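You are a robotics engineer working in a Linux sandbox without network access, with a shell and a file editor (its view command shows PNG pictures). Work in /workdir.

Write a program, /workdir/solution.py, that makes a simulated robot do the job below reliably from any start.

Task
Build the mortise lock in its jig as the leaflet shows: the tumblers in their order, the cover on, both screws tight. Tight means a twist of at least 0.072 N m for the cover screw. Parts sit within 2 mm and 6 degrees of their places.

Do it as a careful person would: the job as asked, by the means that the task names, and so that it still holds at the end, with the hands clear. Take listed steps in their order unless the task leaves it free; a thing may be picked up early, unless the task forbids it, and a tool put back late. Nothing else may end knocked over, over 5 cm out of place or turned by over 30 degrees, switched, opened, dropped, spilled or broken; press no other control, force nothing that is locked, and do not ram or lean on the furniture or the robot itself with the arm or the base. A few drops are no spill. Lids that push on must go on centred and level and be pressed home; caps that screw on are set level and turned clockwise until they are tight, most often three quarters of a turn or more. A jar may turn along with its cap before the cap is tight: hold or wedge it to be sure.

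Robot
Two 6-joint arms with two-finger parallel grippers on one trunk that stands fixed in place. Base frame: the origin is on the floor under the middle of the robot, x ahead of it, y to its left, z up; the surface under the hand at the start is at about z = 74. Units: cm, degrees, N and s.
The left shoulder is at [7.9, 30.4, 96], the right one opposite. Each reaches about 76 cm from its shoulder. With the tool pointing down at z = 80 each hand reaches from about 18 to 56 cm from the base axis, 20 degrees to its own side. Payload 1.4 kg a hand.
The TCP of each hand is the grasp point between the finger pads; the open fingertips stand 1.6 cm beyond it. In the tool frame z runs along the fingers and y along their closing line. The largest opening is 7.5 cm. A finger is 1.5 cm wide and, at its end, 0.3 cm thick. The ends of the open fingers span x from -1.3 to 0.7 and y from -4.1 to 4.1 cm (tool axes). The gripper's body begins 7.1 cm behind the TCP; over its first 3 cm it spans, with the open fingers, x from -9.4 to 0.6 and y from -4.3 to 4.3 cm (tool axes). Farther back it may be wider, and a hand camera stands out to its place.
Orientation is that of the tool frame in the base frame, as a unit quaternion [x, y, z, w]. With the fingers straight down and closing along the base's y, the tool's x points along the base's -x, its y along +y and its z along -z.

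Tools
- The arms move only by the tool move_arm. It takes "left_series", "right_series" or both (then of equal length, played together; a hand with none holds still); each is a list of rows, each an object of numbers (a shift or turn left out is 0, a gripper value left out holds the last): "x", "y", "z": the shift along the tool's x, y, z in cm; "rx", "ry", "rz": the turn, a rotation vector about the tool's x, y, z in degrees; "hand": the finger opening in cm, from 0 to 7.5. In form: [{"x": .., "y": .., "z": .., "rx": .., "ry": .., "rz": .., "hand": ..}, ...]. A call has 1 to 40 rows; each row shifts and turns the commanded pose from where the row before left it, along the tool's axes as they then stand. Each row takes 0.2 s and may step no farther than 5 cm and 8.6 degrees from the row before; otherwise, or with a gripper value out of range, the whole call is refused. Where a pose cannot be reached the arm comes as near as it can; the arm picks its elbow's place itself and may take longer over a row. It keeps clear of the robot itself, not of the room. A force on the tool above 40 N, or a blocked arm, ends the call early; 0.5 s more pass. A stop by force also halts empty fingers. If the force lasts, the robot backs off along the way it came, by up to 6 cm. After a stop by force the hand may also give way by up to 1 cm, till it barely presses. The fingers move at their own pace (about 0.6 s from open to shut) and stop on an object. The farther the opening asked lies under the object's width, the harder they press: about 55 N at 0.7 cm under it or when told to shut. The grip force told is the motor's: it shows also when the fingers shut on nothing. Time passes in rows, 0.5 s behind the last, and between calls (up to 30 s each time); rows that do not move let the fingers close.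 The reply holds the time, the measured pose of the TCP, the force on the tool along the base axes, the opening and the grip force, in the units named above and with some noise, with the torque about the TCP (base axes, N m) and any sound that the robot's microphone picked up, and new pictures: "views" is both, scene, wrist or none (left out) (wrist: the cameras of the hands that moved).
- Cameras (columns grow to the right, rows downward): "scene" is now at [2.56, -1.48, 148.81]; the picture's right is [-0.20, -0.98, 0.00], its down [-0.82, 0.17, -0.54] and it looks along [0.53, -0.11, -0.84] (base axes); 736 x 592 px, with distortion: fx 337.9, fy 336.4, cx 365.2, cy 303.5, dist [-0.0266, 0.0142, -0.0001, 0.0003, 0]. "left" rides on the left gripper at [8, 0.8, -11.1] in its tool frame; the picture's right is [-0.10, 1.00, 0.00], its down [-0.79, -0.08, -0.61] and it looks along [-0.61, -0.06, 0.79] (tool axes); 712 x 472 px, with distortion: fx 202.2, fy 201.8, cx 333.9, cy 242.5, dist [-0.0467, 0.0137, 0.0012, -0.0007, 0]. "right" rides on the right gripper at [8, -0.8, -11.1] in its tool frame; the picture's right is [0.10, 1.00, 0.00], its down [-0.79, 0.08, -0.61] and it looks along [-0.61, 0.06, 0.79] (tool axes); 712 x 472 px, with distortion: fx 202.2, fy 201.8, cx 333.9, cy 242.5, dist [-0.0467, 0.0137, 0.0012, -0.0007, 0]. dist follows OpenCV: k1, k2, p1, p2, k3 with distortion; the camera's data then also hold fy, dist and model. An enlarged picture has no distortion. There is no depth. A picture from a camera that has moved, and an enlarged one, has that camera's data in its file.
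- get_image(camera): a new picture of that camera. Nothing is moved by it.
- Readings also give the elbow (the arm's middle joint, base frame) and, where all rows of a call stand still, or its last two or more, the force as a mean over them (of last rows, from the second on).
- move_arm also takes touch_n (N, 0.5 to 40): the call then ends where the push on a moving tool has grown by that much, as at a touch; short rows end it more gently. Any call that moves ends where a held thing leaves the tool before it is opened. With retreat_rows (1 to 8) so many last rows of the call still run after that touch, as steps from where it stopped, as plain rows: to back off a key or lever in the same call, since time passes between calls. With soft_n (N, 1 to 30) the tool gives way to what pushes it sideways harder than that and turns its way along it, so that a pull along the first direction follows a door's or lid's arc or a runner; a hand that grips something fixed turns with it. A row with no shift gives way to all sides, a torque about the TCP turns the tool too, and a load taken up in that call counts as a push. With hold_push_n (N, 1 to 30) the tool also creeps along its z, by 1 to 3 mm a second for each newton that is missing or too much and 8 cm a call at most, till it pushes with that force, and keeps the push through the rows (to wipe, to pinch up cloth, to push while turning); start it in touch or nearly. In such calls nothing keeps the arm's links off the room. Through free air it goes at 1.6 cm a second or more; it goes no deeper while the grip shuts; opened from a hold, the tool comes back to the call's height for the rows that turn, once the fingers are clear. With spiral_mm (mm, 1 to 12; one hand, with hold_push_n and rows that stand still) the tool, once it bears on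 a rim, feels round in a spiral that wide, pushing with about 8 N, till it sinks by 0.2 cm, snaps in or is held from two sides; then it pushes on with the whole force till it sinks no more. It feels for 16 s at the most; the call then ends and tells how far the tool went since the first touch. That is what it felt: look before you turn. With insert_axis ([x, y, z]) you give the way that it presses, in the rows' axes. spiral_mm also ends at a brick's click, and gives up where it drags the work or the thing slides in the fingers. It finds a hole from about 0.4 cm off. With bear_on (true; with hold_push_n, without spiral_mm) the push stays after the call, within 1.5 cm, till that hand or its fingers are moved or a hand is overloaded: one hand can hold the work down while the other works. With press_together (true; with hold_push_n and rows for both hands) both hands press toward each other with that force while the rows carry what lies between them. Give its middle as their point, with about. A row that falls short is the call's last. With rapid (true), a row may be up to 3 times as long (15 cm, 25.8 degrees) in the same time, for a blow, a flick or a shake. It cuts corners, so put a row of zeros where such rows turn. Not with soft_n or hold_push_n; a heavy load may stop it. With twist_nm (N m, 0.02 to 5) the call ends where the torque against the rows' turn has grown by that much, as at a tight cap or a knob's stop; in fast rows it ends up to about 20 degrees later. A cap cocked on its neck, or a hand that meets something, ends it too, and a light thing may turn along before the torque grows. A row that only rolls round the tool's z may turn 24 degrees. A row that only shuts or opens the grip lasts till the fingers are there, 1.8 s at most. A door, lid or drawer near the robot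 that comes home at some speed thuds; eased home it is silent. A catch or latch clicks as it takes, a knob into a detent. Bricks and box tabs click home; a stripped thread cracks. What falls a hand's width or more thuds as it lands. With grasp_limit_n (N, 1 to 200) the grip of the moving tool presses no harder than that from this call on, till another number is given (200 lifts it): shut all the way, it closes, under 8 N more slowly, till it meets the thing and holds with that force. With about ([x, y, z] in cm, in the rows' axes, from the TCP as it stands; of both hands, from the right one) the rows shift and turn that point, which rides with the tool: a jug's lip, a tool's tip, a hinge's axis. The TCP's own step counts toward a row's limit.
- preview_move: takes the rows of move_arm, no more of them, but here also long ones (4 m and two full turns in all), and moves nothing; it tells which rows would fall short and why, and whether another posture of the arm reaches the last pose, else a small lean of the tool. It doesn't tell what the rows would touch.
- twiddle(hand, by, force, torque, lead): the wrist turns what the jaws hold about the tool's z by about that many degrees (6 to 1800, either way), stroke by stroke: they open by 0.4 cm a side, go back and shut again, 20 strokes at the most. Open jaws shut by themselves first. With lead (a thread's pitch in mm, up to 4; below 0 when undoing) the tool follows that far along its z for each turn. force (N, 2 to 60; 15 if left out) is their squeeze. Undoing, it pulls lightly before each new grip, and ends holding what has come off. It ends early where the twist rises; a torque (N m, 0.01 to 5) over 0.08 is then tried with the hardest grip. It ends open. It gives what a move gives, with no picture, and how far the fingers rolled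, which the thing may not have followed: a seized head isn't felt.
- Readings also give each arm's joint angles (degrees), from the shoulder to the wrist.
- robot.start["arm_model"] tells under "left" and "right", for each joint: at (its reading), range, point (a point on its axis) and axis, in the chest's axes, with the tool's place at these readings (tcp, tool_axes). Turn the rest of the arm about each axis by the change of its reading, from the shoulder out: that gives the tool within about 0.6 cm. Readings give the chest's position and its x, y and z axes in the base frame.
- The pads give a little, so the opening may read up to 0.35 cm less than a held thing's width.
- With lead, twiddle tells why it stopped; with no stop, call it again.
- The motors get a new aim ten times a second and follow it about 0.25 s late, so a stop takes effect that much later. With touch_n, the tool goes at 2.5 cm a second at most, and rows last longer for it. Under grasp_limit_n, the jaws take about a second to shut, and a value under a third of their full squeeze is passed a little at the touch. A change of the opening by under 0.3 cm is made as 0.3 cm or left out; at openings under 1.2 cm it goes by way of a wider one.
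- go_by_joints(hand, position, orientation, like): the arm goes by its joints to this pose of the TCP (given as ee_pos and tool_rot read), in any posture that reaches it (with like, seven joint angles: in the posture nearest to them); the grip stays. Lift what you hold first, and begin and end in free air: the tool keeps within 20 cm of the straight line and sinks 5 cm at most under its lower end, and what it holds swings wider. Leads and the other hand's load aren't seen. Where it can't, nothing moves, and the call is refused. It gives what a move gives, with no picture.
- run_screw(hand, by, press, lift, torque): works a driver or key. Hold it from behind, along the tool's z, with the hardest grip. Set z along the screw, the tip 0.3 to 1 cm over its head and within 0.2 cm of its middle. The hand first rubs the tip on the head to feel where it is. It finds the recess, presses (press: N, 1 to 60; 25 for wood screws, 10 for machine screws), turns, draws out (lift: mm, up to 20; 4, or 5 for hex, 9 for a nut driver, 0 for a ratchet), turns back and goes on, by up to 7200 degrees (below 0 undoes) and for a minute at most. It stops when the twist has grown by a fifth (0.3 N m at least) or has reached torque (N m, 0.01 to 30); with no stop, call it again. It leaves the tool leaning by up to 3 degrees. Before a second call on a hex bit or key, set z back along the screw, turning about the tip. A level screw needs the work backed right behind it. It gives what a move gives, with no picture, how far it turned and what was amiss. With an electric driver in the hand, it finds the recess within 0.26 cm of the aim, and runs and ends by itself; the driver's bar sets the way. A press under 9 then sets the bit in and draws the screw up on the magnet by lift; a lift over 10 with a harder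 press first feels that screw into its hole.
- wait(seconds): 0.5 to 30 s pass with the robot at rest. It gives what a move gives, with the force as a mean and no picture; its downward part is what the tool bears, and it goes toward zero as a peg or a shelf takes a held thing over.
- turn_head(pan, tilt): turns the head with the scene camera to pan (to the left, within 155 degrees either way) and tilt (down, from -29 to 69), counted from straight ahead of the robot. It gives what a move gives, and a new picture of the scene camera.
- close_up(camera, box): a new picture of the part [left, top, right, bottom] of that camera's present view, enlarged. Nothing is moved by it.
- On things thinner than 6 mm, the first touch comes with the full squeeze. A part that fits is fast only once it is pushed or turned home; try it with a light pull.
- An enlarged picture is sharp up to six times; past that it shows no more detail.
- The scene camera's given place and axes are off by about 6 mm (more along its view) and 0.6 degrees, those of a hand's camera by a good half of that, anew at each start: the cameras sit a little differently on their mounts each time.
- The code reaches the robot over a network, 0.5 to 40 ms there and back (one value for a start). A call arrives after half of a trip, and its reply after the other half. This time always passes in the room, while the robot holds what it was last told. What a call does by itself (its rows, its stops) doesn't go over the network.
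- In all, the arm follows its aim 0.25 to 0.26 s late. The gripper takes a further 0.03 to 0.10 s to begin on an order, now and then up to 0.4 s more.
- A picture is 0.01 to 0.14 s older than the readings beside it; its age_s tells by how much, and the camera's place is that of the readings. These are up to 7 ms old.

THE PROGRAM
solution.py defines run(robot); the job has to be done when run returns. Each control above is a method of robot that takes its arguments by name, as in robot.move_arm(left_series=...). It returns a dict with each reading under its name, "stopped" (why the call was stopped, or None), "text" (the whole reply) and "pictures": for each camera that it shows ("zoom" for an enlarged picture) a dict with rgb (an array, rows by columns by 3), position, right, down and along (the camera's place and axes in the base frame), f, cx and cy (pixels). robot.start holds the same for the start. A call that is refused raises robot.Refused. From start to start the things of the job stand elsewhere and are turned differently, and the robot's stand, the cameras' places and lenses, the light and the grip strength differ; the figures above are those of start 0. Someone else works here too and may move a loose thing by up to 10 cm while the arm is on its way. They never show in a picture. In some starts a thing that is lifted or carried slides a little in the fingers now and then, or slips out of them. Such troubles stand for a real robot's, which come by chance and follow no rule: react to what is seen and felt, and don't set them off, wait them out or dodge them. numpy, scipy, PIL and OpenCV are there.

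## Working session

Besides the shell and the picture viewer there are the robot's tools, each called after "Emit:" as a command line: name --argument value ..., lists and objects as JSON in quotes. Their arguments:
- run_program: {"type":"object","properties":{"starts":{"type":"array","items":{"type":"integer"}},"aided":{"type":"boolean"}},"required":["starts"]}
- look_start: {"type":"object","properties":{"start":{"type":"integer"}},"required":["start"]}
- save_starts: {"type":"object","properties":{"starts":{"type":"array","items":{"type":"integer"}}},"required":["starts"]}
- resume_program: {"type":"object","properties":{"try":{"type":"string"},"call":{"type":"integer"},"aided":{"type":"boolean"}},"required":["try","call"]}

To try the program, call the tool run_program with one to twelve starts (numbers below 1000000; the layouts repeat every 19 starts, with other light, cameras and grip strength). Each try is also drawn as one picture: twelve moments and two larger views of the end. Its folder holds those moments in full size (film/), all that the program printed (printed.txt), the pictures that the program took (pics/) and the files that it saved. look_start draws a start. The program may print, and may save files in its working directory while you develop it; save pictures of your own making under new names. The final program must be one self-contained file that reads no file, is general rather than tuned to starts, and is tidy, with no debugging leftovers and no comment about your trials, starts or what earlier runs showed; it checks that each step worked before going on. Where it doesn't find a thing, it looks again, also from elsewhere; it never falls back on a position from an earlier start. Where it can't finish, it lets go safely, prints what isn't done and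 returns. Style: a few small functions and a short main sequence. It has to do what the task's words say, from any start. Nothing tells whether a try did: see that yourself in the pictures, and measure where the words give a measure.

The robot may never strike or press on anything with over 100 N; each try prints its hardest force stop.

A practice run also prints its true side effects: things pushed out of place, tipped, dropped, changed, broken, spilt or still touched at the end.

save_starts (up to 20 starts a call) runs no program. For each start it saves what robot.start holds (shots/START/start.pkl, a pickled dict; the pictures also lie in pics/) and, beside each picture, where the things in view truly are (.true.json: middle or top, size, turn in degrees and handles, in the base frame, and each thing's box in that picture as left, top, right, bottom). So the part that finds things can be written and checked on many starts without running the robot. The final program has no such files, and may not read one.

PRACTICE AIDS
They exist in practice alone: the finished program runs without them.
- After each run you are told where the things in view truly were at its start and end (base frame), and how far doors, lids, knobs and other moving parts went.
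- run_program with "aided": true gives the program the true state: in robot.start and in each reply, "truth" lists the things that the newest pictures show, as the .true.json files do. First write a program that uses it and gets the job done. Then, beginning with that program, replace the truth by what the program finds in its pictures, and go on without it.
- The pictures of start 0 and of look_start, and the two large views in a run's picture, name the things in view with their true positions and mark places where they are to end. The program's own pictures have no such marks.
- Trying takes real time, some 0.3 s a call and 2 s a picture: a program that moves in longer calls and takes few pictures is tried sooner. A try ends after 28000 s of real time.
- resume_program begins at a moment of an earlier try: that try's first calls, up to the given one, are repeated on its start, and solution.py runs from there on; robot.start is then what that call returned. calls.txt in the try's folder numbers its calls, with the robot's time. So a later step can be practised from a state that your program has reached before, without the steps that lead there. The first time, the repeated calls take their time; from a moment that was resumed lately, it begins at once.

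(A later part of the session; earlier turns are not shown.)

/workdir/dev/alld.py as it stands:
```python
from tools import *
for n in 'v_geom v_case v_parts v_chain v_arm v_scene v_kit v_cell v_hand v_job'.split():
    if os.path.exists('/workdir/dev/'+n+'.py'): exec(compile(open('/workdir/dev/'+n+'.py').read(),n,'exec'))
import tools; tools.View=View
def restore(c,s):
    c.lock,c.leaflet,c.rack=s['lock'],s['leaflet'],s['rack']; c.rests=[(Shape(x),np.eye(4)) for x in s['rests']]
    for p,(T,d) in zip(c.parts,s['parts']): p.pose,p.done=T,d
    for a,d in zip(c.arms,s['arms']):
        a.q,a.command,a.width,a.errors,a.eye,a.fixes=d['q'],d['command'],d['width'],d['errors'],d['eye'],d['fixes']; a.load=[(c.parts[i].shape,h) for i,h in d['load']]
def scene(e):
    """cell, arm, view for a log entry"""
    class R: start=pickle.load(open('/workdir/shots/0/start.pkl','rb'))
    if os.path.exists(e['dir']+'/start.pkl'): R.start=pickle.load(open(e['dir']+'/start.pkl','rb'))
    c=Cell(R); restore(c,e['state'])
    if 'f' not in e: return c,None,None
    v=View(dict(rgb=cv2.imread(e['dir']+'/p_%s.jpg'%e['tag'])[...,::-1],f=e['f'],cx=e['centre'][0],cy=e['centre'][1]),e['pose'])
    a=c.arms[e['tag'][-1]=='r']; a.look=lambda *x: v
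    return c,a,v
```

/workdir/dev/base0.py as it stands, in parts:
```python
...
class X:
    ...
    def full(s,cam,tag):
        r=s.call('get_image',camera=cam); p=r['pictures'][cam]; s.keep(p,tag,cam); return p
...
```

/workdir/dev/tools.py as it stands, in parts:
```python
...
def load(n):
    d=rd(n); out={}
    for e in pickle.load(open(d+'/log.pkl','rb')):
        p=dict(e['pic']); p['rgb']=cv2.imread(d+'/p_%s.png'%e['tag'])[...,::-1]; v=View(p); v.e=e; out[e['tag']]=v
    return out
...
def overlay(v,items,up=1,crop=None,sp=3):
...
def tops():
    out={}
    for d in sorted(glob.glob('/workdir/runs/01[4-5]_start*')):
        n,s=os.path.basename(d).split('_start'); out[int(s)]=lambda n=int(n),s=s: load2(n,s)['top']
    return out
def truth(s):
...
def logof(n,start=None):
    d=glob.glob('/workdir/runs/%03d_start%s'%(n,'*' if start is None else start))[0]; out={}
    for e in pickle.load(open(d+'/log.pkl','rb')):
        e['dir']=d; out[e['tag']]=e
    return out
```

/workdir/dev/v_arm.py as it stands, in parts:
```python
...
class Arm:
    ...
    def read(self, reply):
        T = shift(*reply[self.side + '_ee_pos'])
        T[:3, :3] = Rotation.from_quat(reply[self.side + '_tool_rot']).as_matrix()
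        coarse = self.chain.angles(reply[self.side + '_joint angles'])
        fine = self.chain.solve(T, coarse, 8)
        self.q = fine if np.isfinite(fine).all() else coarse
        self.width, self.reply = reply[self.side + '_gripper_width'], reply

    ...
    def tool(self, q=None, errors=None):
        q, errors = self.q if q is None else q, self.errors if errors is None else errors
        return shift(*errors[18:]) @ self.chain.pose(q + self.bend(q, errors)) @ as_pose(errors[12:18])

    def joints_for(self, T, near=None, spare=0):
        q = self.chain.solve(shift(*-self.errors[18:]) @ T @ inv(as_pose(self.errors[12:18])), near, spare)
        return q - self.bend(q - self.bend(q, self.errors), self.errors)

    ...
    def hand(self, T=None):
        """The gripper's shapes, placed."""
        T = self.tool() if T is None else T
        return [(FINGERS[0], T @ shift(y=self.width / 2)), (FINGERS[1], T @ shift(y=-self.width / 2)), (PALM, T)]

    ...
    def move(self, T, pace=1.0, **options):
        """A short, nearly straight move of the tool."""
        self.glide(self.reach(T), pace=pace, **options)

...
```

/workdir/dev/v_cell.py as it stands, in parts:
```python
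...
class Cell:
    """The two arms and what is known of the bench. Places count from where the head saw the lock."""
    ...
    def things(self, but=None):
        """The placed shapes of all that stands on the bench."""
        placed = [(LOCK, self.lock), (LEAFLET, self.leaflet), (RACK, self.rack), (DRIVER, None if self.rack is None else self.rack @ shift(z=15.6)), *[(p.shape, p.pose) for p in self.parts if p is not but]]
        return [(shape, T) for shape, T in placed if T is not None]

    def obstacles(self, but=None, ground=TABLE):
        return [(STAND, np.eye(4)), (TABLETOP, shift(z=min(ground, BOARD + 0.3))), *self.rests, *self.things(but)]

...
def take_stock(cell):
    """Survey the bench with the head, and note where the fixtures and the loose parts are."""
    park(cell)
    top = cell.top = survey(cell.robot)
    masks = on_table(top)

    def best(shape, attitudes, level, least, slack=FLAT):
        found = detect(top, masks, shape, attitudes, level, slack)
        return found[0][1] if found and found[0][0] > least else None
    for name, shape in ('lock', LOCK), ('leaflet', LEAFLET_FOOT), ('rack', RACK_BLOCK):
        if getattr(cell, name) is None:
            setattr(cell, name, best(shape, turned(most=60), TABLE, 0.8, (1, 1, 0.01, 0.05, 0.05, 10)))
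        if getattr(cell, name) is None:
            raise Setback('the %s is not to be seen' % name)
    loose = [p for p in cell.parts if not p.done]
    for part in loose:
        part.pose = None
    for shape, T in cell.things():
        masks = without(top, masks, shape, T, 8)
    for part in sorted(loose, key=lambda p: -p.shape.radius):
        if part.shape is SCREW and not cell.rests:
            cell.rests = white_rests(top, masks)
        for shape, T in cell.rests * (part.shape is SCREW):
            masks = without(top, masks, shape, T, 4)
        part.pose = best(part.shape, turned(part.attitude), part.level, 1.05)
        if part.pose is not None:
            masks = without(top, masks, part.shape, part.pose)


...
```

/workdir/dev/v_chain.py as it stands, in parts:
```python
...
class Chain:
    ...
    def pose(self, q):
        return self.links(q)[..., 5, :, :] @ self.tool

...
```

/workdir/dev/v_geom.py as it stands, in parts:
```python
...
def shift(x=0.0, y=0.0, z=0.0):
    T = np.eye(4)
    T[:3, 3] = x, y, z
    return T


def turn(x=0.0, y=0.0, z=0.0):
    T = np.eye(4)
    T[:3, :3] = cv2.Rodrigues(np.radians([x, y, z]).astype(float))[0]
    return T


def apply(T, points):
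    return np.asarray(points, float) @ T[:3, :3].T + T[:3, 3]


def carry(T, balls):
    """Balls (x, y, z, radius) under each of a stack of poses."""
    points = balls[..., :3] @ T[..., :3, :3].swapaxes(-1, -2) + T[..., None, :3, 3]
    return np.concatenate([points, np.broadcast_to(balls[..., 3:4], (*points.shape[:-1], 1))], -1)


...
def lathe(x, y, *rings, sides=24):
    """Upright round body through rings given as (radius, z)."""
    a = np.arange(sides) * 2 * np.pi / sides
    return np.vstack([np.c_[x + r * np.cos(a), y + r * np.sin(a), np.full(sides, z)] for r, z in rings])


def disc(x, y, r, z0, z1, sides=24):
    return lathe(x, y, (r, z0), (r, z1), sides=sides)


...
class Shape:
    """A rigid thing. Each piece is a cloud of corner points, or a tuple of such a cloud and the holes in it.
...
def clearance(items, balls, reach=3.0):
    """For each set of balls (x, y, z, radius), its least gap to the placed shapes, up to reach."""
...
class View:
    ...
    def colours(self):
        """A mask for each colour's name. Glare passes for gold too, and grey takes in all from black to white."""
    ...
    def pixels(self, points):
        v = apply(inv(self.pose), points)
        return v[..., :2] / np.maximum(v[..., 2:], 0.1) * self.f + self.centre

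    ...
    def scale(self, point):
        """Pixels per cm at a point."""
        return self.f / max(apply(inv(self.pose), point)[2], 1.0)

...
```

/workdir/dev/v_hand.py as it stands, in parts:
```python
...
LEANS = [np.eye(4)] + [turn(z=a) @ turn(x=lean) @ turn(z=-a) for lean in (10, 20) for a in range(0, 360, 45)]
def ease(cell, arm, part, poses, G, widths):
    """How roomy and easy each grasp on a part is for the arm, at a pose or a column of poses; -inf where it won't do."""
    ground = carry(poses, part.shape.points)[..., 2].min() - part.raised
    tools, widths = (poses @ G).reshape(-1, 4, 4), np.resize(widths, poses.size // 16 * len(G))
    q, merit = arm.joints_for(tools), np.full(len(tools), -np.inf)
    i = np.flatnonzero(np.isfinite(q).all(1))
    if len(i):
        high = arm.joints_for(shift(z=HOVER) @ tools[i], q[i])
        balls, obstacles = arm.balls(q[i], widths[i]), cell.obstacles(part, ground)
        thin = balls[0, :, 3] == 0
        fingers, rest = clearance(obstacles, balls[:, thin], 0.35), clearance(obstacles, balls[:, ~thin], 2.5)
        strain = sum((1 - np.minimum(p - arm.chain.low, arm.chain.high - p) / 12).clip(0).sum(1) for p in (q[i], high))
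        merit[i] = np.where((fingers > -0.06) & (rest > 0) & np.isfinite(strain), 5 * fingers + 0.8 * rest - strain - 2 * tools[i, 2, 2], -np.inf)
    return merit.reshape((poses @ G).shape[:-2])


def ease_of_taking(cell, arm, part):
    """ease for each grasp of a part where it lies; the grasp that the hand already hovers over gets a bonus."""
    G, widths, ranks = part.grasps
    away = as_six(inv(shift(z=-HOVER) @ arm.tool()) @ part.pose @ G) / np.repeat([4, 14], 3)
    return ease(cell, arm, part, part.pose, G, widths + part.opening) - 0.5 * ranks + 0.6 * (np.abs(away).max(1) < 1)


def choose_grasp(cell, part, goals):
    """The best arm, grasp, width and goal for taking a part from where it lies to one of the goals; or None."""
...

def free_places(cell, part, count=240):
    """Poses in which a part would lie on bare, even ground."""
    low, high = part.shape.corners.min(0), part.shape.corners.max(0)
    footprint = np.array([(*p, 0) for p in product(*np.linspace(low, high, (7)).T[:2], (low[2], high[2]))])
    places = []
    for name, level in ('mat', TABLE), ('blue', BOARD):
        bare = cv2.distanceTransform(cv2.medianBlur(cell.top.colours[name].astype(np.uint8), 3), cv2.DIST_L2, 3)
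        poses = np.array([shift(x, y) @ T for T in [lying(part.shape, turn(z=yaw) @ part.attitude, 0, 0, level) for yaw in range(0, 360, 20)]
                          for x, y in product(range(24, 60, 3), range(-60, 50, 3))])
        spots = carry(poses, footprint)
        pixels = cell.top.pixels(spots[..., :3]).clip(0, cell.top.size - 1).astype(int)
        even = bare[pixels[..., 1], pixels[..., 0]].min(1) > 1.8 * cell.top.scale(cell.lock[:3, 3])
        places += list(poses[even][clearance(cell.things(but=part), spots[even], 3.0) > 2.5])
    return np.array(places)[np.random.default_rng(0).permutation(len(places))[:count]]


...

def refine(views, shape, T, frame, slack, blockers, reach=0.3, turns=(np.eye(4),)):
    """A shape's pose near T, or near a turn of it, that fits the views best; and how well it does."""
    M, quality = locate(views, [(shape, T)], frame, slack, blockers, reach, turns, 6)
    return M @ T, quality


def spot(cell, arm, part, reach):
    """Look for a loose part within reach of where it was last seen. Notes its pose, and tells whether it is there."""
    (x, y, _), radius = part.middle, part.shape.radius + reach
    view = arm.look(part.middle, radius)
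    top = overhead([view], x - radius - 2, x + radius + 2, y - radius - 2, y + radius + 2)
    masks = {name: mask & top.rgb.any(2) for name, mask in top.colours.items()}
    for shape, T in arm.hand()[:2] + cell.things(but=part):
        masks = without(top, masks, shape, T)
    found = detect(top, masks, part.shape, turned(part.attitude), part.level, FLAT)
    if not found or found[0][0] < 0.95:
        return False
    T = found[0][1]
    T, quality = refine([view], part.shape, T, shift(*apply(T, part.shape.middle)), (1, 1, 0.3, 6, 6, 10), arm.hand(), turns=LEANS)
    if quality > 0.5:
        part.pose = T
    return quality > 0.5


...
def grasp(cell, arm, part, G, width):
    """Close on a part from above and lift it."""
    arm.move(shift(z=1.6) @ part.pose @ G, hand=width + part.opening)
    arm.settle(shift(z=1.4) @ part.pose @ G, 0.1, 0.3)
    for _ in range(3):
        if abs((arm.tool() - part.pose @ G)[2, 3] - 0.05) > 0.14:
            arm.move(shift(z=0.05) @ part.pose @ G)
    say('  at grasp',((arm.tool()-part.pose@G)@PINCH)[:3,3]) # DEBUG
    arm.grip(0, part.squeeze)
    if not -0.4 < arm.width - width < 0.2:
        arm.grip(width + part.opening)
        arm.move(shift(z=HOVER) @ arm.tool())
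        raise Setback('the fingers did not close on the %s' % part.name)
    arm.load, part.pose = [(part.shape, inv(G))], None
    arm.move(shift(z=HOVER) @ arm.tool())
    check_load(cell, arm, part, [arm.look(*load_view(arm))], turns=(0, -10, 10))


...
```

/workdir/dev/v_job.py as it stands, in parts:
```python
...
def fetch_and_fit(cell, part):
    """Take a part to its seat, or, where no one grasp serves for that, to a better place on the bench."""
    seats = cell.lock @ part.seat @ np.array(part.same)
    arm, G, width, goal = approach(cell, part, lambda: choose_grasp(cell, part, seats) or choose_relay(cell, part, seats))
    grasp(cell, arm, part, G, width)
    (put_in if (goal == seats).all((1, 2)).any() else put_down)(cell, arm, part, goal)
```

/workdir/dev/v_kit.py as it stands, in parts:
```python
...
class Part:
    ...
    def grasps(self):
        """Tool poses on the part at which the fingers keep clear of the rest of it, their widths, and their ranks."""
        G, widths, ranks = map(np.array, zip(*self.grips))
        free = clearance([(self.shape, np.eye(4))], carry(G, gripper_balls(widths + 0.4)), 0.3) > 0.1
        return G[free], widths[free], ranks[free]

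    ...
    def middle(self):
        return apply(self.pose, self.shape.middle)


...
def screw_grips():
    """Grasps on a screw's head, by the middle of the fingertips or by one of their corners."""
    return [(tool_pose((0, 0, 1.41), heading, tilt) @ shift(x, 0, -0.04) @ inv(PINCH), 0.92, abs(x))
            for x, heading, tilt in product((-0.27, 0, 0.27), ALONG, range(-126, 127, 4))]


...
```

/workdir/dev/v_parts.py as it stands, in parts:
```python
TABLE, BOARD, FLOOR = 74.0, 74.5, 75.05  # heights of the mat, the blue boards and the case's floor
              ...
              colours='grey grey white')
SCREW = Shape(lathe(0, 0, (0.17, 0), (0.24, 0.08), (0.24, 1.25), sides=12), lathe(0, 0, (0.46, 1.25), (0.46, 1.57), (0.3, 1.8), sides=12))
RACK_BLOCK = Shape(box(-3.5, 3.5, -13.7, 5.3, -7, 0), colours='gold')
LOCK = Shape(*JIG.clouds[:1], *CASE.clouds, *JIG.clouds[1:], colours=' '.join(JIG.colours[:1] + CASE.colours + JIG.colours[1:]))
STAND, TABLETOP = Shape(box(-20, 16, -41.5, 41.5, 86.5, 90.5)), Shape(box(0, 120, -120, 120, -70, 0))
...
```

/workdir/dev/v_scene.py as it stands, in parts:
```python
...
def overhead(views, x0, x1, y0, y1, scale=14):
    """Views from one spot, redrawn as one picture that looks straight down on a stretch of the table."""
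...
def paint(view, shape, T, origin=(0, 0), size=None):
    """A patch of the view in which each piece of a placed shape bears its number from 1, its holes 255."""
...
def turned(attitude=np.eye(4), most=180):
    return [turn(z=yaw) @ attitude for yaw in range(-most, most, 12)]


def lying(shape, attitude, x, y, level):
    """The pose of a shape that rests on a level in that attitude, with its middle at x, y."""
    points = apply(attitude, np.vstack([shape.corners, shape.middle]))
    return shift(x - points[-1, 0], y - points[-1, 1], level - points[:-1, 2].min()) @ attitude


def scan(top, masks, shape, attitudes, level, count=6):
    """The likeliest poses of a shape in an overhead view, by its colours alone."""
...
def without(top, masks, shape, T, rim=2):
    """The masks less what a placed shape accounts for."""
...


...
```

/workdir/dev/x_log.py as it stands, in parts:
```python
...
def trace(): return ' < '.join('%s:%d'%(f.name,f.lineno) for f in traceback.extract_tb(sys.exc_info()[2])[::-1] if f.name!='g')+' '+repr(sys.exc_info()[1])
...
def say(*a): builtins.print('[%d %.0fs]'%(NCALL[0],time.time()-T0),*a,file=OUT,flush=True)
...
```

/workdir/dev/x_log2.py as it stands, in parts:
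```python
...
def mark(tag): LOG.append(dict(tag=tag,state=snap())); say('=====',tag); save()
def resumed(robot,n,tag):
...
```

```bash
cd /workdir/dev; ./lg 034 xxx
```

```text
486 ===== left screw
486 choose_grasp left screw right w .92 pick h11 t-26 place h36 t54
488 refine 0488r q .62 [-.16 -. .03 .09 -11.3 5.09]
488 spot left screw True [27.21 -37.25 74.66] yaw -174 tilt 89
488 choose_grasp left screw None
488 approach:1187 < fetch_and_fit:1344 < run:1453 Setback('the left screw cannot be reached')
488 ===== end
```

```bash
cd /workdir/dev; python3 - <<'EOF'
from alld import *
L=logof(34); c,a,v=scene(L['0488r']); T=L['0488r']['fitted'][0][1]; print(T)
px=v.pixels(apply(T,SCREW.middle)).astype(int)
o=overlay(v,[(SCREW,T)],up=3,sp=4); r=cv2.resize(v.rgb[...,::-1],None,fx=3,fy=3,interpolation=cv2.INTER_CUBIC)
sl=np.s_[px[1]*3-220:px[1]*3+220,px[0]*3-220:px[0]*3+220]
cv2.imwrite('/tmp/a.png',np.hstack([cv2.resize(v.rgb[...,::-1],(664,440)),r[sl],o[sl]]))
EOF
```

```text
[[  0.019   0.101  -0.995  28.107]
 [ -0.007  -0.995  -0.101 -37.161]
 [ -1.      0.009  -0.019  74.674]
 [  0.      0.      0.      1.   ]]
```

View /tmp/a.png

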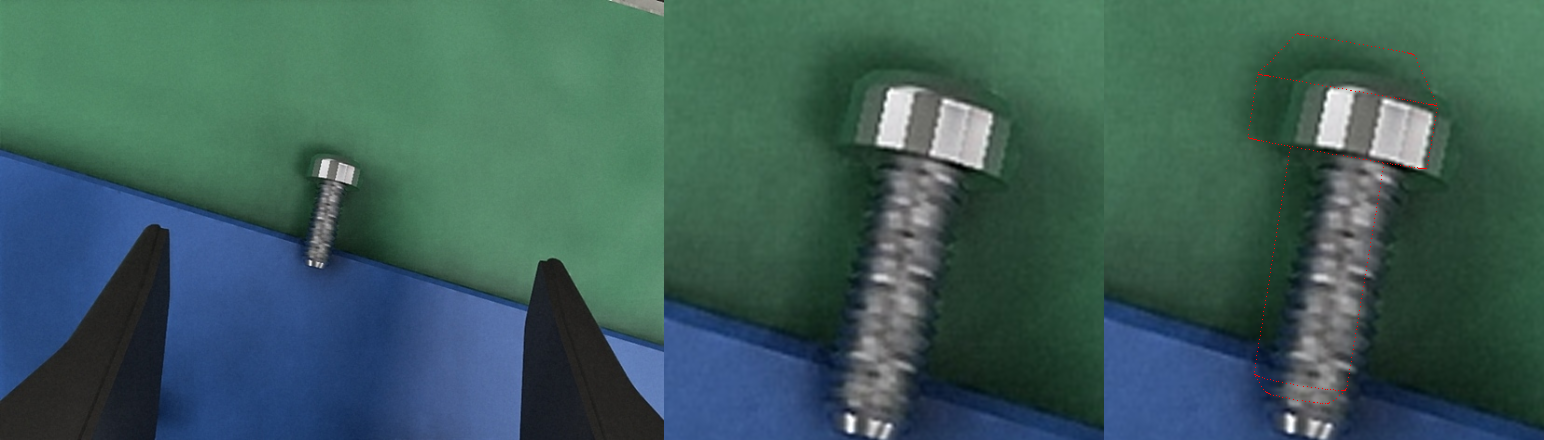

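```bash
cd /workdir/dev; python3 - <<'EOF'
from alld import *
L=logof(34); c,a,v=scene(L['0488r']); part=c.parts[12]
(x,y,_),radius=part.middle,3.5
top=overhead([v],x-radius,x+radius,y-radius,y+radius,scale=40)
masks={n:m&top.rgb.any(2) for n,m in top.colours.items()}
ims=[]
GL=Shape(lathe(0, 0, (0.15, 0), (0.19, 1.25), sides=12), lathe(0, 0, (0.34, 1.25), (0.34, 1.6), sides=12))
for S in SCREW,GL:
    f=scan(top,masks,S,turned(part.attitude),74.25+(S is GL)*.12)
    for sc,T in f[:3]: print(sc,apply(T,[0,0,1.41]),np.degrees(np.arctan2(T[1,2],T[0,2])))
    T=max(f,key=lambda f:f[0])[1]
    px=v.pixels(apply(T,SCREW.middle)).astype(int)
    o=overlay(v,[(SCREW,T)],up=3,sp=4); sl=np.s_[px[1]*3-220:px[1]*3+220,px[0]*3-220:px[0]*3+220]; ims.append(o[sl])
m=cv2.resize(v.colours['grey'].astype(np.uint8)*255,None,fx=3,fy=3)[sl]
cv2.imwrite('/tmp/a.png',np.hstack(ims+[np.dstack([m]*3)]))
EOF
```

```text
0.6746222376823425 [ 26.881 -37.094  74.731] -180.0
0.6628687381744385 [ 29.77  -39.778  74.731] -3.0000000000000004
0.6094473004341125 [ 27.883 -37.041  74.731] 6.000000000000001
0.8770754933357239 [ 26.782 -37.125  74.763] -177.0
0.7251308560371399 [ 27.935 -37.094  74.763] 0.0
0.65906822681427 [ 29.757 -39.691  74.763] 0.0
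```

View /tmp/a.png

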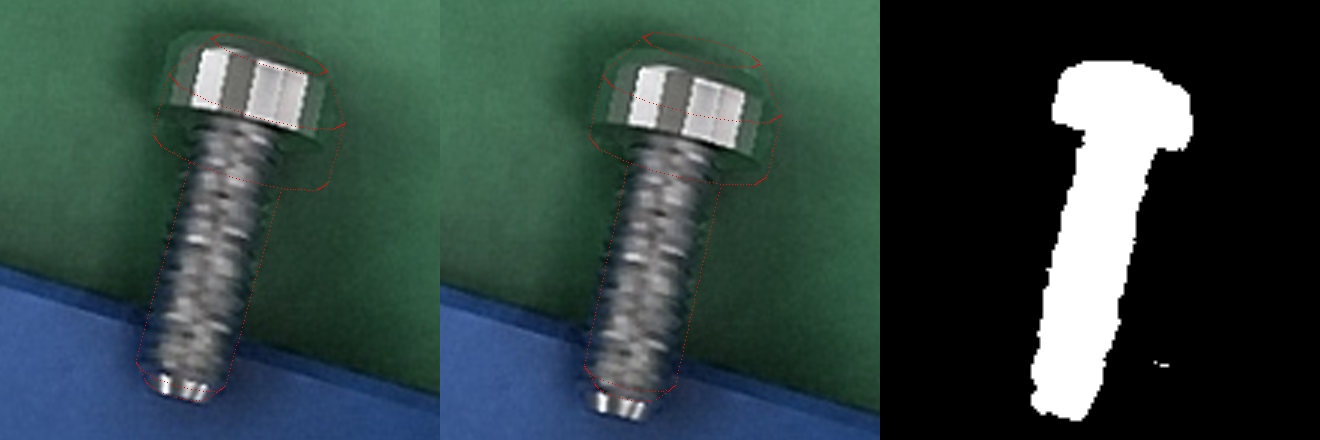

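```bash
cd /workdir/dev; python3 - <<'EOF'
from alld import *
print([v for k,v in truth(0).items() if 'screw' in k])
s=open('v_parts.py').read()
a=s.index("SCREW = Shape("); b=s.index("RACK_BLOCK")
s=s[:a]+"""# Of a screw only the part that shows is given: its flanks mirror what is around it.
SCREW = Shape(lathe(0, 0, (0.14, 0), (0.2, 0.12), (0.2, 1.4), sides=12), disc(0, 0, 0.37, 1.4, 1.76, 12))
"""+s[b:]
open('v_parts.py','w').write(s)
s=open('v_kit.py').read()
s=s.replace("(0, 0, 1.41)","(0, 0, 1.56)")
open('v_kit.py','w').write(s)
s=open('v_hand.py').read()
s=s.replace("""    T = found[0][1]
    T, quality = refine([view], part.shape, T, shift(*apply(T, part.shape.middle)), (1, 1, 0.3, 6, 6, 10), arm.hand(), turns=LEANS)
""","""    T = found[0][1]
    slack, turns = ((1, 1, 0.02, 1, 1, 10), LEANS[:1]) if part.shape is SCREW else ((1, 1, 0.3, 6, 6, 10), LEANS)
    T, quality = refine([view], part.shape, T, shift(*apply(T, part.shape.middle)), slack, arm.hand(), turns=turns)
""")
s=s.replace("y - radius - 2, y + radius + 2)\n","y - radius - 2, y + radius + 2, np.clip(150 / radius, 14, 35))\n")
open('v_hand.py','w').write(s)
EOF
cat > t6.py <<'EOF'
from alld import *
L=logof(34); c,a,v=scene(L['0488r']); part=c.parts[12]
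print(spot(c,a,part,2.5),part.pose); T=part.pose
px=v.pixels(apply(T,SCREW.middle)).astype(int)
o=overlay(v,[(SCREW,T)],up=3,sp=4); sl=np.s_[px[1]*3-220:px[1]*3+220,px[0]*3-220:px[0]*3+220]; cv2.imwrite('/tmp/a.png',o[sl])
seats=c.lock@part.seat@np.array(part.same)
for a in c.arms:
    e=ease_of_taking(c,a,part); G=part.grasps[0]; i=np.isfinite(e)
    print(a.side,len(G),[(round(float(np.degrees(np.arcsin(-(part.pose@g)[:3,2]@(part.pose[:3,2]*[1,1,0])))))) for g in G[i]])
p=choose_grasp(c,part,seats); print(p)
EOF
python3 t6.py
```

```text
[{'name': 'cover screw', 'centre': [26.8, -37.0, 74.6], 'size': [0.9, 0.9, 1.8], 'yaw': -178.0, 'tilt': 101, 'foot_top_z': [74.0, 75.2]}, {'name': 'cover screw', 'centre': [45.1, -39.7, 74.8], 'size': [0.9, 0.9, 1.8], 'yaw': -82.0, 'tilt': 80, 'foot_top_z': [74.1, 75.6], 'box': [23, 276, 36, 282]}, {'name': 'electric cross screwdriver', 'centre': [58.5, -41.5, 89.9], 'size': [4.2, 4.2, 13.4], 'yaw': -88.0, 'tilt': 0, 'foot_top_z': [83.2, 96.6], 'box': [-72, 340, 44, 428]}]
True [[ -0.192   0.085  -0.978  28.189]
 [ -0.018  -0.996  -0.084 -37.003]
 [ -0.981   0.002   0.193  74.328]
 [  0.      0.      0.      1.   ]]
left 384 []
right 384 [-19, -15, -11, -7, -3, 1, 17, 20, 24, 28, -30, -27, -23, -19, -15, -11, -7, -3, 1, 17, 20, 24, 28, -34, -30, -27, -23, -19, -15, -11, -7, -3, 17]
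(<alld.Arm object at 0x7f91e6e4e350>, array([[ 0.643, -0.   ,  0.766, -0.93 ],
       [-0.   , -1.   , -0.   ,  0.   ],
       [ 0.766,  0.   , -0.643,  2.536],
       [ 0.   ,  0.   ,  0.   ,  1.   ]]), np.float64(0.92), array([[ 0.811,  0.585,  0.   , 42.287],
       [-0.585,  0.811,  0.   , -7.014],
       [ 0.   , -0.   ,  1.   , 76.444],
       [ 0.   ,  0.   ,  0.   ,  1.   ]]))
```

View /tmp/a.png

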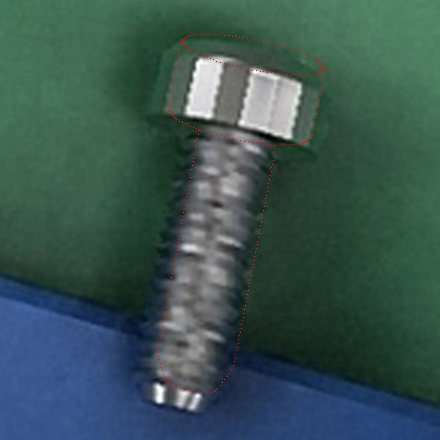

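```bash
cd /workdir/dev; python3 - <<'EOF'
s=open('v_hand.py').read()
s=s.replace("""    for _ in range(3):
        if abs((arm.tool() - part.pose @ G)[2, 3] - 0.05) > 0.14:
""","""    if part.shape is SCREW:
        arm.move(shift(z=-0.45) @ part.pose @ G)  # till the fingertips touch the ground
    for _ in range(3 * (part.shape is not SCREW)):
        if abs((arm.tool() - part.pose @ G)[2, 3] - 0.05) > 0.14:
""")
open('v_hand.py','w').write(s)
EOF
cat > x30.py <<'EOF'


def run(robot):
    cell=resumed(robot,33,'end'); p=cell.parts[11]; p.done=True; p.pose=cell.lock@p.seat
    cell.parts[12].pose,cell.parts[13].pose=cell.parts[13].pose,cell.parts[12].pose
    try:
        for part in cell.parts[12:]:
            mark(part.name)
            while not part.done: fetch_and_fit(cell,part)
    except Exception: say(trace())
    mark('end')
EOF
./m x_log x_log2 x30
```

```text
(no output)
```

Emit:
resume_program --try "033_start19" --call 486

```text
start 19: the program ran to its end; ended at 752 s after 0 calls; force stops 0; side effects: none; picture: runs/035_start19/film.png
truly, at the start (base frame, cm): latch bolt middle [51.6, 31.4, 74.8], turned -113.0 degrees; bolt spring middle [43.0, 10.1, 75.1], turned -90.0 degrees; spindle follower middle [32.8, 8.9, 75.6], turned 60.0 degrees; return rocker middle [50.9, 7.3, 74.7], turned 31.0 degrees; throw cam middle [38.7, 6.2, 75.2], turned -104.0 degrees; clutch motor middle [33.7, -2.1, 74.7], turned 178.0 degrees; deadbolt middle [51.2, -63.9, 74.8], turned -40.0 degrees; brass tumbler middle [33.0, -39.8, 75.4], turned -92.0 degrees; black tumbler middle [32.8, -45.3, 75.4], turned -92.0 degrees; steel tumbler middle [33.2, -34.3, 75.4], turned -92.0 degrees; bolt switch middle [29.7, -57.1, 74.7],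 turned -27.0 degrees; mortise cover middle [29.0, -20.2, 76.1], turned 73.0 degrees; cover screw middle [26.8, -37.0, 74.6], turned -178.0 degrees; cover screw middle [45.1, -39.6, 74.8], turned -82.0 degrees; cover plate rest middle [31.9, -13.0, 74.7], turned -92.0 degrees; bolt parts board middle [37.2, -41.4, 74.8], turned -92.0 degrees
truly, at the end (base frame, cm): latch bolt middle [43.1, -9.2, 75.8], turned -90.0 degrees; spindle follower middle [46.5, -12.2, 75.9], turned -90.0 degrees; deadbolt middle [44.0, -19.6, 75.8], turned -90.0 degrees; mortise cover middle [45.5, -15.0, 77.4], turned -90.0 degrees; cover screw middle [26.8, -37.0, 74.6], turned -179.0 degrees; cover screw middle [45.1, -39.7, 74.8], turned -82.0 degrees; mortise case middle [45.4, -15.0, 76.0], turned -90.0 degrees; cover plate rest middle [31.9, -13.0, 74.7], turned -92.0 degrees; mortise lock leaflet middle [68.3, -6.7, 87.3], turned -94.0 degrees; latch parts board middle [38.5, 12.5, 74.5], turned -90.0 degrees; way bar (green end pushed in: it drives in; red: o middle [58.1, -41.5, 84.8], slid to 0.5 (shut -0.5, open 0.5); electric cross screwdriver shaft middle [58.6, -41.4, 79.5], turned to 0.0 degrees (shut 0.0, open 360.0); bolt parts board middle [37.2, -41.5, 74.8], turned -92.0 degrees; electric cross screwdriver middle [58.5, -41.5, 89.9], turned -88.0 degrees; tool block middle [58.8, -45.7, 77.5], turned -87.0 degrees; cross screwdriver middle [59.0, -49.8, 84.1], turned -87.0 degrees
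truly, parts that move: way bar (green end pushed in: it drives in; red: o slides from -5 (shut) to 5 (open) mm: 5 at the start, 5 to 5 on the way, 5 at the end; electric cross screwdriver shaft turns from 0 (shut) to 360 (open) degrees: 0 at the start, 0 to 0 on the way, 0 at the end
```

```bash
cd /workdir/dev; ./lg 035 xxx
```

```text
486 ===== left screw
486 choose_grasp left screw None
486 approach:1189 < fetch_and_fit:1348 < run:1458 Setback('the left screw cannot be reached')
486 ===== end
```

```bash
cd /workdir/dev; python3 - <<'EOF'
s=open('v_hand.py').read()
s=s.replace("""    tools, widths = (poses @ G).reshape(-1, 4, 4), np.resize(widths, poses.size // 16 * len(G))
""","""    layout = (poses @ G).shape[:-2]
    tools, widths = (poses @ G).reshape(-1, 4, 4), np.broadcast_to(widths, layout).ravel()
""").replace("merit.reshape((poses @ G).shape[:-2])","merit.reshape(layout)")
s=s.replace('"""How roomy and easy each grasp on a part is for the arm, at a pose or a column of poses; -inf where it won\'t do."""','"""How roomy and easy grasps on a part at these poses are for the arm; -inf where they won\'t do."""')
a=s.index("def free_places("); b=s.index("def refine(")
s=s[:a]+'''def free_places(cell, part):
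    """Poses in which a part would lie on the bare mat."""
    low, high = part.shape.corners.min(0), part.shape.corners.max(0)
    footprint = np.array([(*p, 0) for p in product(*np.linspace(low, high, 7).T[:2], (low[2], high[2]))])
    bare = cv2.distanceTransform(cv2.medianBlur(cell.top.colours['mat'].astype(np.uint8), 3), cv2.DIST_L2, 3)
    poses = np.array([shift(x, y) @ T for T in [lying(part.shape, turn(z=yaw) @ part.attitude, 0, 0, TABLE) for yaw in range(0, 360, 20)]
                      for x, y in product(range(24, 60, 3), range(-66, 56, 3))])
    spots = carry(poses, footprint)
    pixels = cell.top.pixels(spots[..., :3]).clip(0, cell.top.size - 1).astype(int)
    even = bare[pixels[..., 1], pixels[..., 0]].min(1) > 2.2 * cell.top.scale(cell.lock[:3, 3])
    return poses[even][clearance(cell.things(but=part), spots[even], 4.0) > 3]


def choose_relay(cell, part, seats):
    """Like choose_grasp, with a goal on the bench from which the part can be taken to a seat."""
    G, widths, ranks = part.grasps
    chance = np.random.default_rng(0)
    places = chance.permutation(free_places(cell, part))[:400]
    onward = np.full(len(places), -np.inf)
    for arm in cell.arms:
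        there = ease(cell, arm, part, seats[:, None], G, widths + 0.4).max(0) - 0.5 * ranks
        usable = np.flatnonzero(np.isfinite(there) & ((part.attitude @ G)[:, 2, 2] < -0.8))
        if len(usable) and len(places):
            i = chance.choice(usable, (len(places), 10))
            onward = np.maximum(onward, (there[i] + ease(cell, arm, part, places[:, None], G[i], widths[i] + part.opening)).max(1))
    order = np.argsort(-onward)[:np.isfinite(onward).sum()]
    return next(filter(None, (choose_grasp(cell, part, places[order[k:k + 15]]) for k in range(0, len(order), 15))), None)


'''+s[b:]
open('v_hand.py','w').write(s)
EOF
cat > t7.py <<'EOF'
from alld import *
def gdesc(T):
    h=np.degrees(np.arctan2(-T[0,1],T[1,1])); return 'h%.0f t%.0f'%(h,np.degrees(np.arcsin(T[0,2]*np.cos(np.radians(h))+T[1,2]*np.sin(np.radians(h)))))
class R:
    start=pickle.load(open('/workdir/shots/0/start.pkl','rb'))
T=tops()
for s in (map(int,sys.argv[1:]) if sys.argv[1:] else T):
    c=Cell(R); top=T[s](); import alld
    alld.survey=lambda r: top; alld.park=lambda c: None
    f='/tmp/stock%d.pkl'%s
    if os.path.exists(f):
        d=pickle.load(open(f,'rb')); c.top=top; c.lock,c.leaflet,c.rack=d[:3]; c.rests=[(Shape(x),np.eye(4)) for x in d[3]]
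        for p,P in zip(c.parts,d[4]): p.pose=P
    else:
        take_stock(c); pickle.dump((c.lock,c.leaflet,c.rack,[x.corners for x,_ in c.rests],[p.pose for p in c.parts]),open(f,'wb'))
    out=[]; t0=time.time()
    for p in c.parts:
        seats=c.lock@p.seat@np.array(p.same)
        if p.pose is None: out.append('%s MISSING'%p.name)
        else:
            pl=choose_grasp(c,p,seats)
            if pl is None:
                pl=choose_relay(c,p,seats)
                if pl is None: out.append('%s NONE %s'%(p.name,p.middle[:2].round()))
                else:
                    o='%s relay %s'%(p.name,pl[0].side[0]); p.pose=pl[3]; pl=choose_grasp(c,p,seats)
                    out.append(o+(pl[0].side[0] if pl else ' FAIL'))
            if pl and 'screw' in p.name: out.append('(%s>%s)'%(gdesc(p.pose@pl[1]),gdesc(pl[3]@pl[1])))
        p.pose=seats[0]; p.done=True
    print(s,'%.0fs'%(time.time()-t0),'; '.join(out),flush=True)
EOF
(timeout 560 python3 t7.py 19 20 21 22 23 24 25 > /tmp/o1 2>&1 & timeout 560 python3 t7.py 26 27 28 29 30 31 32 > /tmp/o2 2>&1; wait); cat /tmp/o1 /tmp/o2
```

```text
19 26s deadbolt relay rr; left screw relay rr; (h-120 t-26>h24 t54); (h-7 t30>h-108 t-50)
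20 17s (h-77 t42>h132 t-38); right screw relay rr; (h-100 t-26>h24 t54)
21 25s motor relay lr; latch NONE [61. 18.]; spring NONE [55. 22.]; deadbolt relay rr; left screw relay rr; (h-100 t-26>h24 t54); right screw relay lr; (h-40 t42>h-96 t-38)
22 4s (h53 t38>h144 t-42); (h-138 t-26>h0 t54)
23 9s motor relay rr; follower relay ll; (h75 t-22>h36 t58); (h63 t-26>h84 t54)
24 19s latch NONE [57. 10.]; rocker relay rr; left screw relay rl; (h-80 t42>h72 t-38); (h-38 t41>h-96 t-38)
25 4s (h21 t42>h168 t-38); (h79 t42>h-84 t-38)
26 10s latch NONE [59. 27.]; (h-85 t42>h145 t-38); (h30 t42>h-95 t-38)
27 27s latch relay ll; (h-105 t42>h132 t-38); right screw relay rr; (h20 t-26>h36 t54)
28 5s motor MISSING; follower MISSING; (h-65 t42>h145 t-38); (h-46 t-26>h13 t54)
Traceback (most recent call last):
  File "/workdir/dev/t7.py", line 15, in <module>
    take_stock(c); pickle.dump((c.lock,c.leaflet,c.rack,[x.corners for x,_ in c.rests],[p.pose for p in c.parts]),open(f,'wb'))
    ~~~~~~~~~~^^^
  File "v_cell", line 98, in take_stock
alld.Setback: the rack is not to be seen
```

```bash
cd /workdir/dev; ./m x_log x_log2 x30
```

```text
(no output)
```

Emit:
resume_program --try "033_start19" --call 486

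```text
start 19: the program ran to its end; ended at 752 s after 0 calls; force stops 0; side effects: none; picture: runs/036_start19/film.png
truly, at the start (base frame, cm): latch bolt middle [51.6, 31.4, 74.8], turned -113.0 degrees; bolt spring middle [43.0, 10.1, 75.1], turned -90.0 degrees; spindle follower middle [32.8, 8.9, 75.6], turned 60.0 degrees; return rocker middle [50.9, 7.3, 74.7], turned 31.0 degrees; throw cam middle [38.7, 6.2, 75.2], turned -104.0 degrees; clutch motor middle [33.7, -2.1, 74.7], turned 178.0 degrees; deadbolt middle [51.2, -63.9, 74.8], turned -40.0 degrees; brass tumbler middle [33.0, -39.8, 75.4], turned -92.0 degrees; black tumbler middle [32.8, -45.3, 75.4], turned -92.0 degrees; steel tumbler middle [33.2, -34.3, 75.4], turned -92.0 degrees; bolt switch middle [29.7, -57.1, 74.7], turned -27.0 degrees; mortise cover middle [29.0, -20.2, 76.1], turned 73.0 degrees; cover screw middle [26.8, -37.0, 74.6], turned -178.0 degrees; cover screw middle [45.1, -39.6, 74.8], turned -82.0 degrees; cover plate rest middle [31.9, -13.0, 74.7], turned -92.0 degrees; bolt parts board middle [37.2, -41.4, 74.8], turned -92.0 degrees
truly, at the end (base frame, cm): latch bolt middle [43.1, -9.2, 75.8], turned -90.0 degrees; spindle follower middle [46.5, -12.2, 75.9], turned -90.0 degrees; deadbolt middle [44.0, -19.6, 75.8], turned -90.0 degrees; mortise cover middle [45.5, -15.0, 77.4], turned -90.0 degrees; cover screw middle [26.8, -37.0, 74.6], turned -179.0 degrees; cover screw middle [45.1, -39.7, 74.8], turned -82.0 degrees; mortise case middle [45.4, -15.0, 76.0], turned -90.0 degrees; cover plate rest middle [31.9, -13.0, 74.7], turned -92.0 degrees; mortise lock leaflet middle [68.3, -6.7, 87.3], turned -94.0 degrees; latch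 parts board middle [38.5, 12.5, 74.5], turned -90.0 degrees; way bar (green end pushed in: it drives in; red: o middle [58.1, -41.5, 84.8], slid to 0.5 (shut -0.5, open 0.5); electric cross screwdriver shaft middle [58.6, -41.4, 79.5], turned to 0.0 degrees (shut 0.0, open 360.0); bolt parts board middle [37.2, -41.5, 74.8], turned -92.0 degrees; electric cross screwdriver middle [58.5, -41.5, 89.9], turned -88.0 degrees; tool block middle [58.8, -45.7, 77.5], turned -87.0 degrees; cross screwdriver middle [59.0, -49.8, 84.1], turned -87.0 degrees
truly, parts that move: way bar (green end pushed in: it drives in; red: o slides from -5 (shut) to 5 (open) mm: 5 at the start, 5 to 5 on the way, 5 at the end; electric cross screwdriver shaft turns from 0 (shut) to 360 (open) degrees: 0 at the start, 0 to 0 on the way, 0 at the end
```

```bash
cd /workdir/dev; ./lg 036 xxx
```

```text
486 ===== left screw
486 choose_grasp left screw None
486 choose_grasp left screw None
486 choose_grasp left screw None
486 choose_grasp left screw None
486 choose_grasp left screw None
486 choose_grasp left screw None
486 choose_grasp left screw None
486 choose_grasp left screw None
486 choose_grasp left screw None
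486 choose_grasp left screw None
486 choose_grasp left screw None
486 choose_grasp left screw None
486 choose_grasp left screw None
486 choose_grasp left screw None
486 choose_grasp left screw None
486 choose_grasp left screw None
486 choose_grasp left screw None
486 choose_grasp left screw None
486 choose_grasp left screw None
486 approach:1190 < fetch_and_fit:1349 < run:1459 Setback('the left screw cannot be reached')
486 ===== end
```

```bash
cd /workdir/dev; python3 - <<'EOF'
from alld import *
L=logof(36); c,_,_=scene(L['end']); _,_,top=scene(L['0011top']); p=c.parts[12]; print(p.pose,p.middle)
for s,_ in c.rests: print(s.middle,s.radius)
a=c.arms[1]; G,w,r=p.grasps; q=a.joints_for(p.pose@G); print(np.isfinite(q).all(1).sum(), np.isfinite(ease_of_taking(c,a,p)).sum())
o=overlay(top,c.obstacles()[2:],sp=2); px=top.pixels(p.middle).astype(int)
cv2.imwrite('/tmp/a.png',cv2.resize(o[px[1]-250:px[1]+330,px[0]-450:px[0]+300],None,fx=1.6,fy=1.6))
EOF
```

```text
[[-0.133  0.664 -0.735 88.685]
 [-0.116 -0.747 -0.654 42.677]
 [-0.984 -0.002  0.177 74.486]
 [ 0.     0.     0.     1.   ]] [88.038 42.102 74.641]
[33.489 14.042 75.05 ] 1.776842332559145
[ 36.23  -18.637  75.05 ] 1.0190152588761516
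[32.715 -7.467 75.05 ] 4.577718560273348
[ 43.243 -49.746  75.05 ] 2.89211585141319
0 0Traceback (most recent call last):
  File "<stdin>", line 6, in <module>
cv2.error: OpenCV(4.12.0) /io/opencv/modules/imgproc/src/resize.cpp:4208: error: (-215:Assertion failed) !ssize.empty() in function 'resize'
```

View /tmp/a.png

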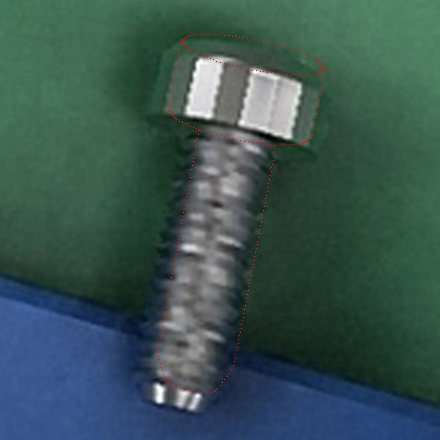

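```bash
cd /workdir/dev; python3 - <<'EOF'
s=open('v_cell.py').read()
s=s.replace("""        masks = without(top, masks, shape, T, 8)
""","""        masks = without(top, masks, shape, T, 8)
    masks = without(top, masks, TABLETOP, shift(74, 0, TABLE))
""")
open('v_cell.py','w').write(s)
EOF
cat > x30.py <<'EOF'


def run(robot):
    cell=resumed(robot,33,'end'); p=cell.parts[11]; p.done=True; p.pose=cell.lock@p.seat
    try:
        take_stock(cell); say([p.middle for p in cell.parts[12:]])
        if cell.parts[12].middle[0]<35: cell.parts[12].pose,cell.parts[13].pose=cell.parts[13].pose,cell.parts[12].pose
        for part in cell.parts[12:]:
            mark(part.name)
            while not part.done: fetch_and_fit(cell,part)
    except Exception: say(trace())
    mark('end')
EOF
./m x_log x_log2 x30;  python3 - <<'EOF'
from alld import *
L=logof(36); c,_,top=scene(L['0011top']); m=paint(top,TABLETOP,shift(74,0,TABLE)); print(m.shape,np.flatnonzero(m[:,1000])[[0,-1]],top.pixels([74,0,74]))
EOF
```

```text
(1092, 2044) [  0 739] [924. 252.]
```

```bash
cd /workdir/dev; sed -i 's/without(top, masks, TABLETOP, shift(74, 0, TABLE))/without(top, masks, OUT_OF_REACH, shift(z=TABLE))/' v_cell.py; sed -i 's/^STAND, TABLETOP = .*/&\nOUT_OF_REACH = Shape(box(73, 120, -120, 120, 0, 0.1))/' v_parts.py; ./m x_log x_log2 x30
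```

```text
(no output)
```

Emit:
resume_program --try "033_start19" --call 486

```text
start 19: the program ran to its end; ended at 804 s after 21 calls; force stops 0; side effects: none; picture: runs/037_start19/film.png
truly, at the start (base frame, cm): latch bolt middle [51.6, 31.4, 74.8], turned -113.0 degrees; bolt spring middle [43.0, 10.1, 75.1], turned -90.0 degrees; spindle follower middle [32.8, 8.9, 75.6], turned 60.0 degrees; return rocker middle [50.9, 7.3, 74.7], turned 31.0 degrees; throw cam middle [38.7, 6.2, 75.2], turned -104.0 degrees; clutch motor middle [33.7, -2.1, 74.7], turned 178.0 degrees; deadbolt middle [51.2, -63.9, 74.8], turned -40.0 degrees; brass tumbler middle [33.0, -39.8, 75.4], turned -92.0 degrees; black tumbler middle [32.8, -45.3, 75.4], turned -92.0 degrees; steel tumbler middle [33.2, -34.3, 75.4], turned -92.0 degrees; bolt switch middle [29.7, -57.1, 74.7], turned -27.0 degrees; mortise cover middle [29.0, -20.2, 76.1], turned 73.0 degrees; cover screw middle [26.8, -37.0, 74.6], turned -178.0 degrees; cover screw middle [45.1, -39.6, 74.8], turned -82.0 degrees; cover plate rest middle [31.9, -13.0, 74.7], turned -92.0 degrees; bolt parts board middle [37.2, -41.4, 74.8], turned -92.0 degrees
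truly, at the end (base frame, cm): latch bolt middle [43.1, -9.2, 75.8], turned -90.0 degrees; deadbolt middle [44.0, -19.6, 75.8], turned -90.0 degrees; mortise cover middle [45.5, -15.0, 77.4], turned -90.0 degrees; cover screw middle [26.8, -37.0, 74.6], turned -179.0 degrees; cover screw middle [45.5, -40.6, 74.8], turned -48.0 degrees; bolt parts board middle [37.2, -41.5, 74.8], turned -92.0 degrees; electric cross screwdriver shaft middle [58.6, -41.4, 79.5], turned to 0.0 degrees (shut 0.0, open 360.0); way bar (green end pushed in: it drives in; red: o middle [58.1, -41.5, 84.8], slid to 0.5 (shut -0.5, open 0.5); tool block middle [58.8, -45.7, 77.5], turned -87.0 degrees; electric cross screwdriver middle [58.5, -41.5, 89.9], turned -88.0 degrees; cross screwdriver middle [59.0, -49.8, 84.1], turned -87.0 degrees; mortise case middle [45.4, -15.0, 76.0], turned -90.0 degrees; cover plate rest middle [31.9, -13.0, 74.7], turned -92.0 degrees; mortise lock leaflet middle [68.3, -6.7, 87.3], turned -94.0 degrees
truly, parts that move: way bar (green end pushed in: it drives in; red: o slides from -5 (shut) to 5 (open) mm: 5 at the start, 5 to 5 on the way, 5 at the end; electric cross screwdriver shaft turns from 0 (shut) to 360 (open) degrees: 0 at the start, 0 to 0 on the way, 0 at the end
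```

```bash
cd /workdir/dev; ./lg 037 xxx
```

```text
497 [array([46.04, -39.9 , 74.57]), array([27.29, -37.07, 74.57])]
497 ===== left screw
497 choose_grasp left screw None
497 choose_grasp left screw right w .92 pick h39 t26 place h-120 t26
499 refine 0499r q .63 [-.01 -.02 . -.25 .25 -1.02]
499 spot left screw True [46.2 -39.38 74.6 ] yaw 43 tilt 82
499 choose_grasp left screw None
499 choose_grasp left screw right w .92 pick h43 t16 place h-120 t18
503 settle 8,-16,-2 14,-0,15 -2,1,2
504 at grasp [-.01 .01 .2 ]
505 grip 0 .0 27.6
506 grip 1.92 1.87 .2
507 grasp:1219 < fetch_and_fit:1352 < run:1462 Setback('the fingers did not close on the left screw')
507 ===== end
```

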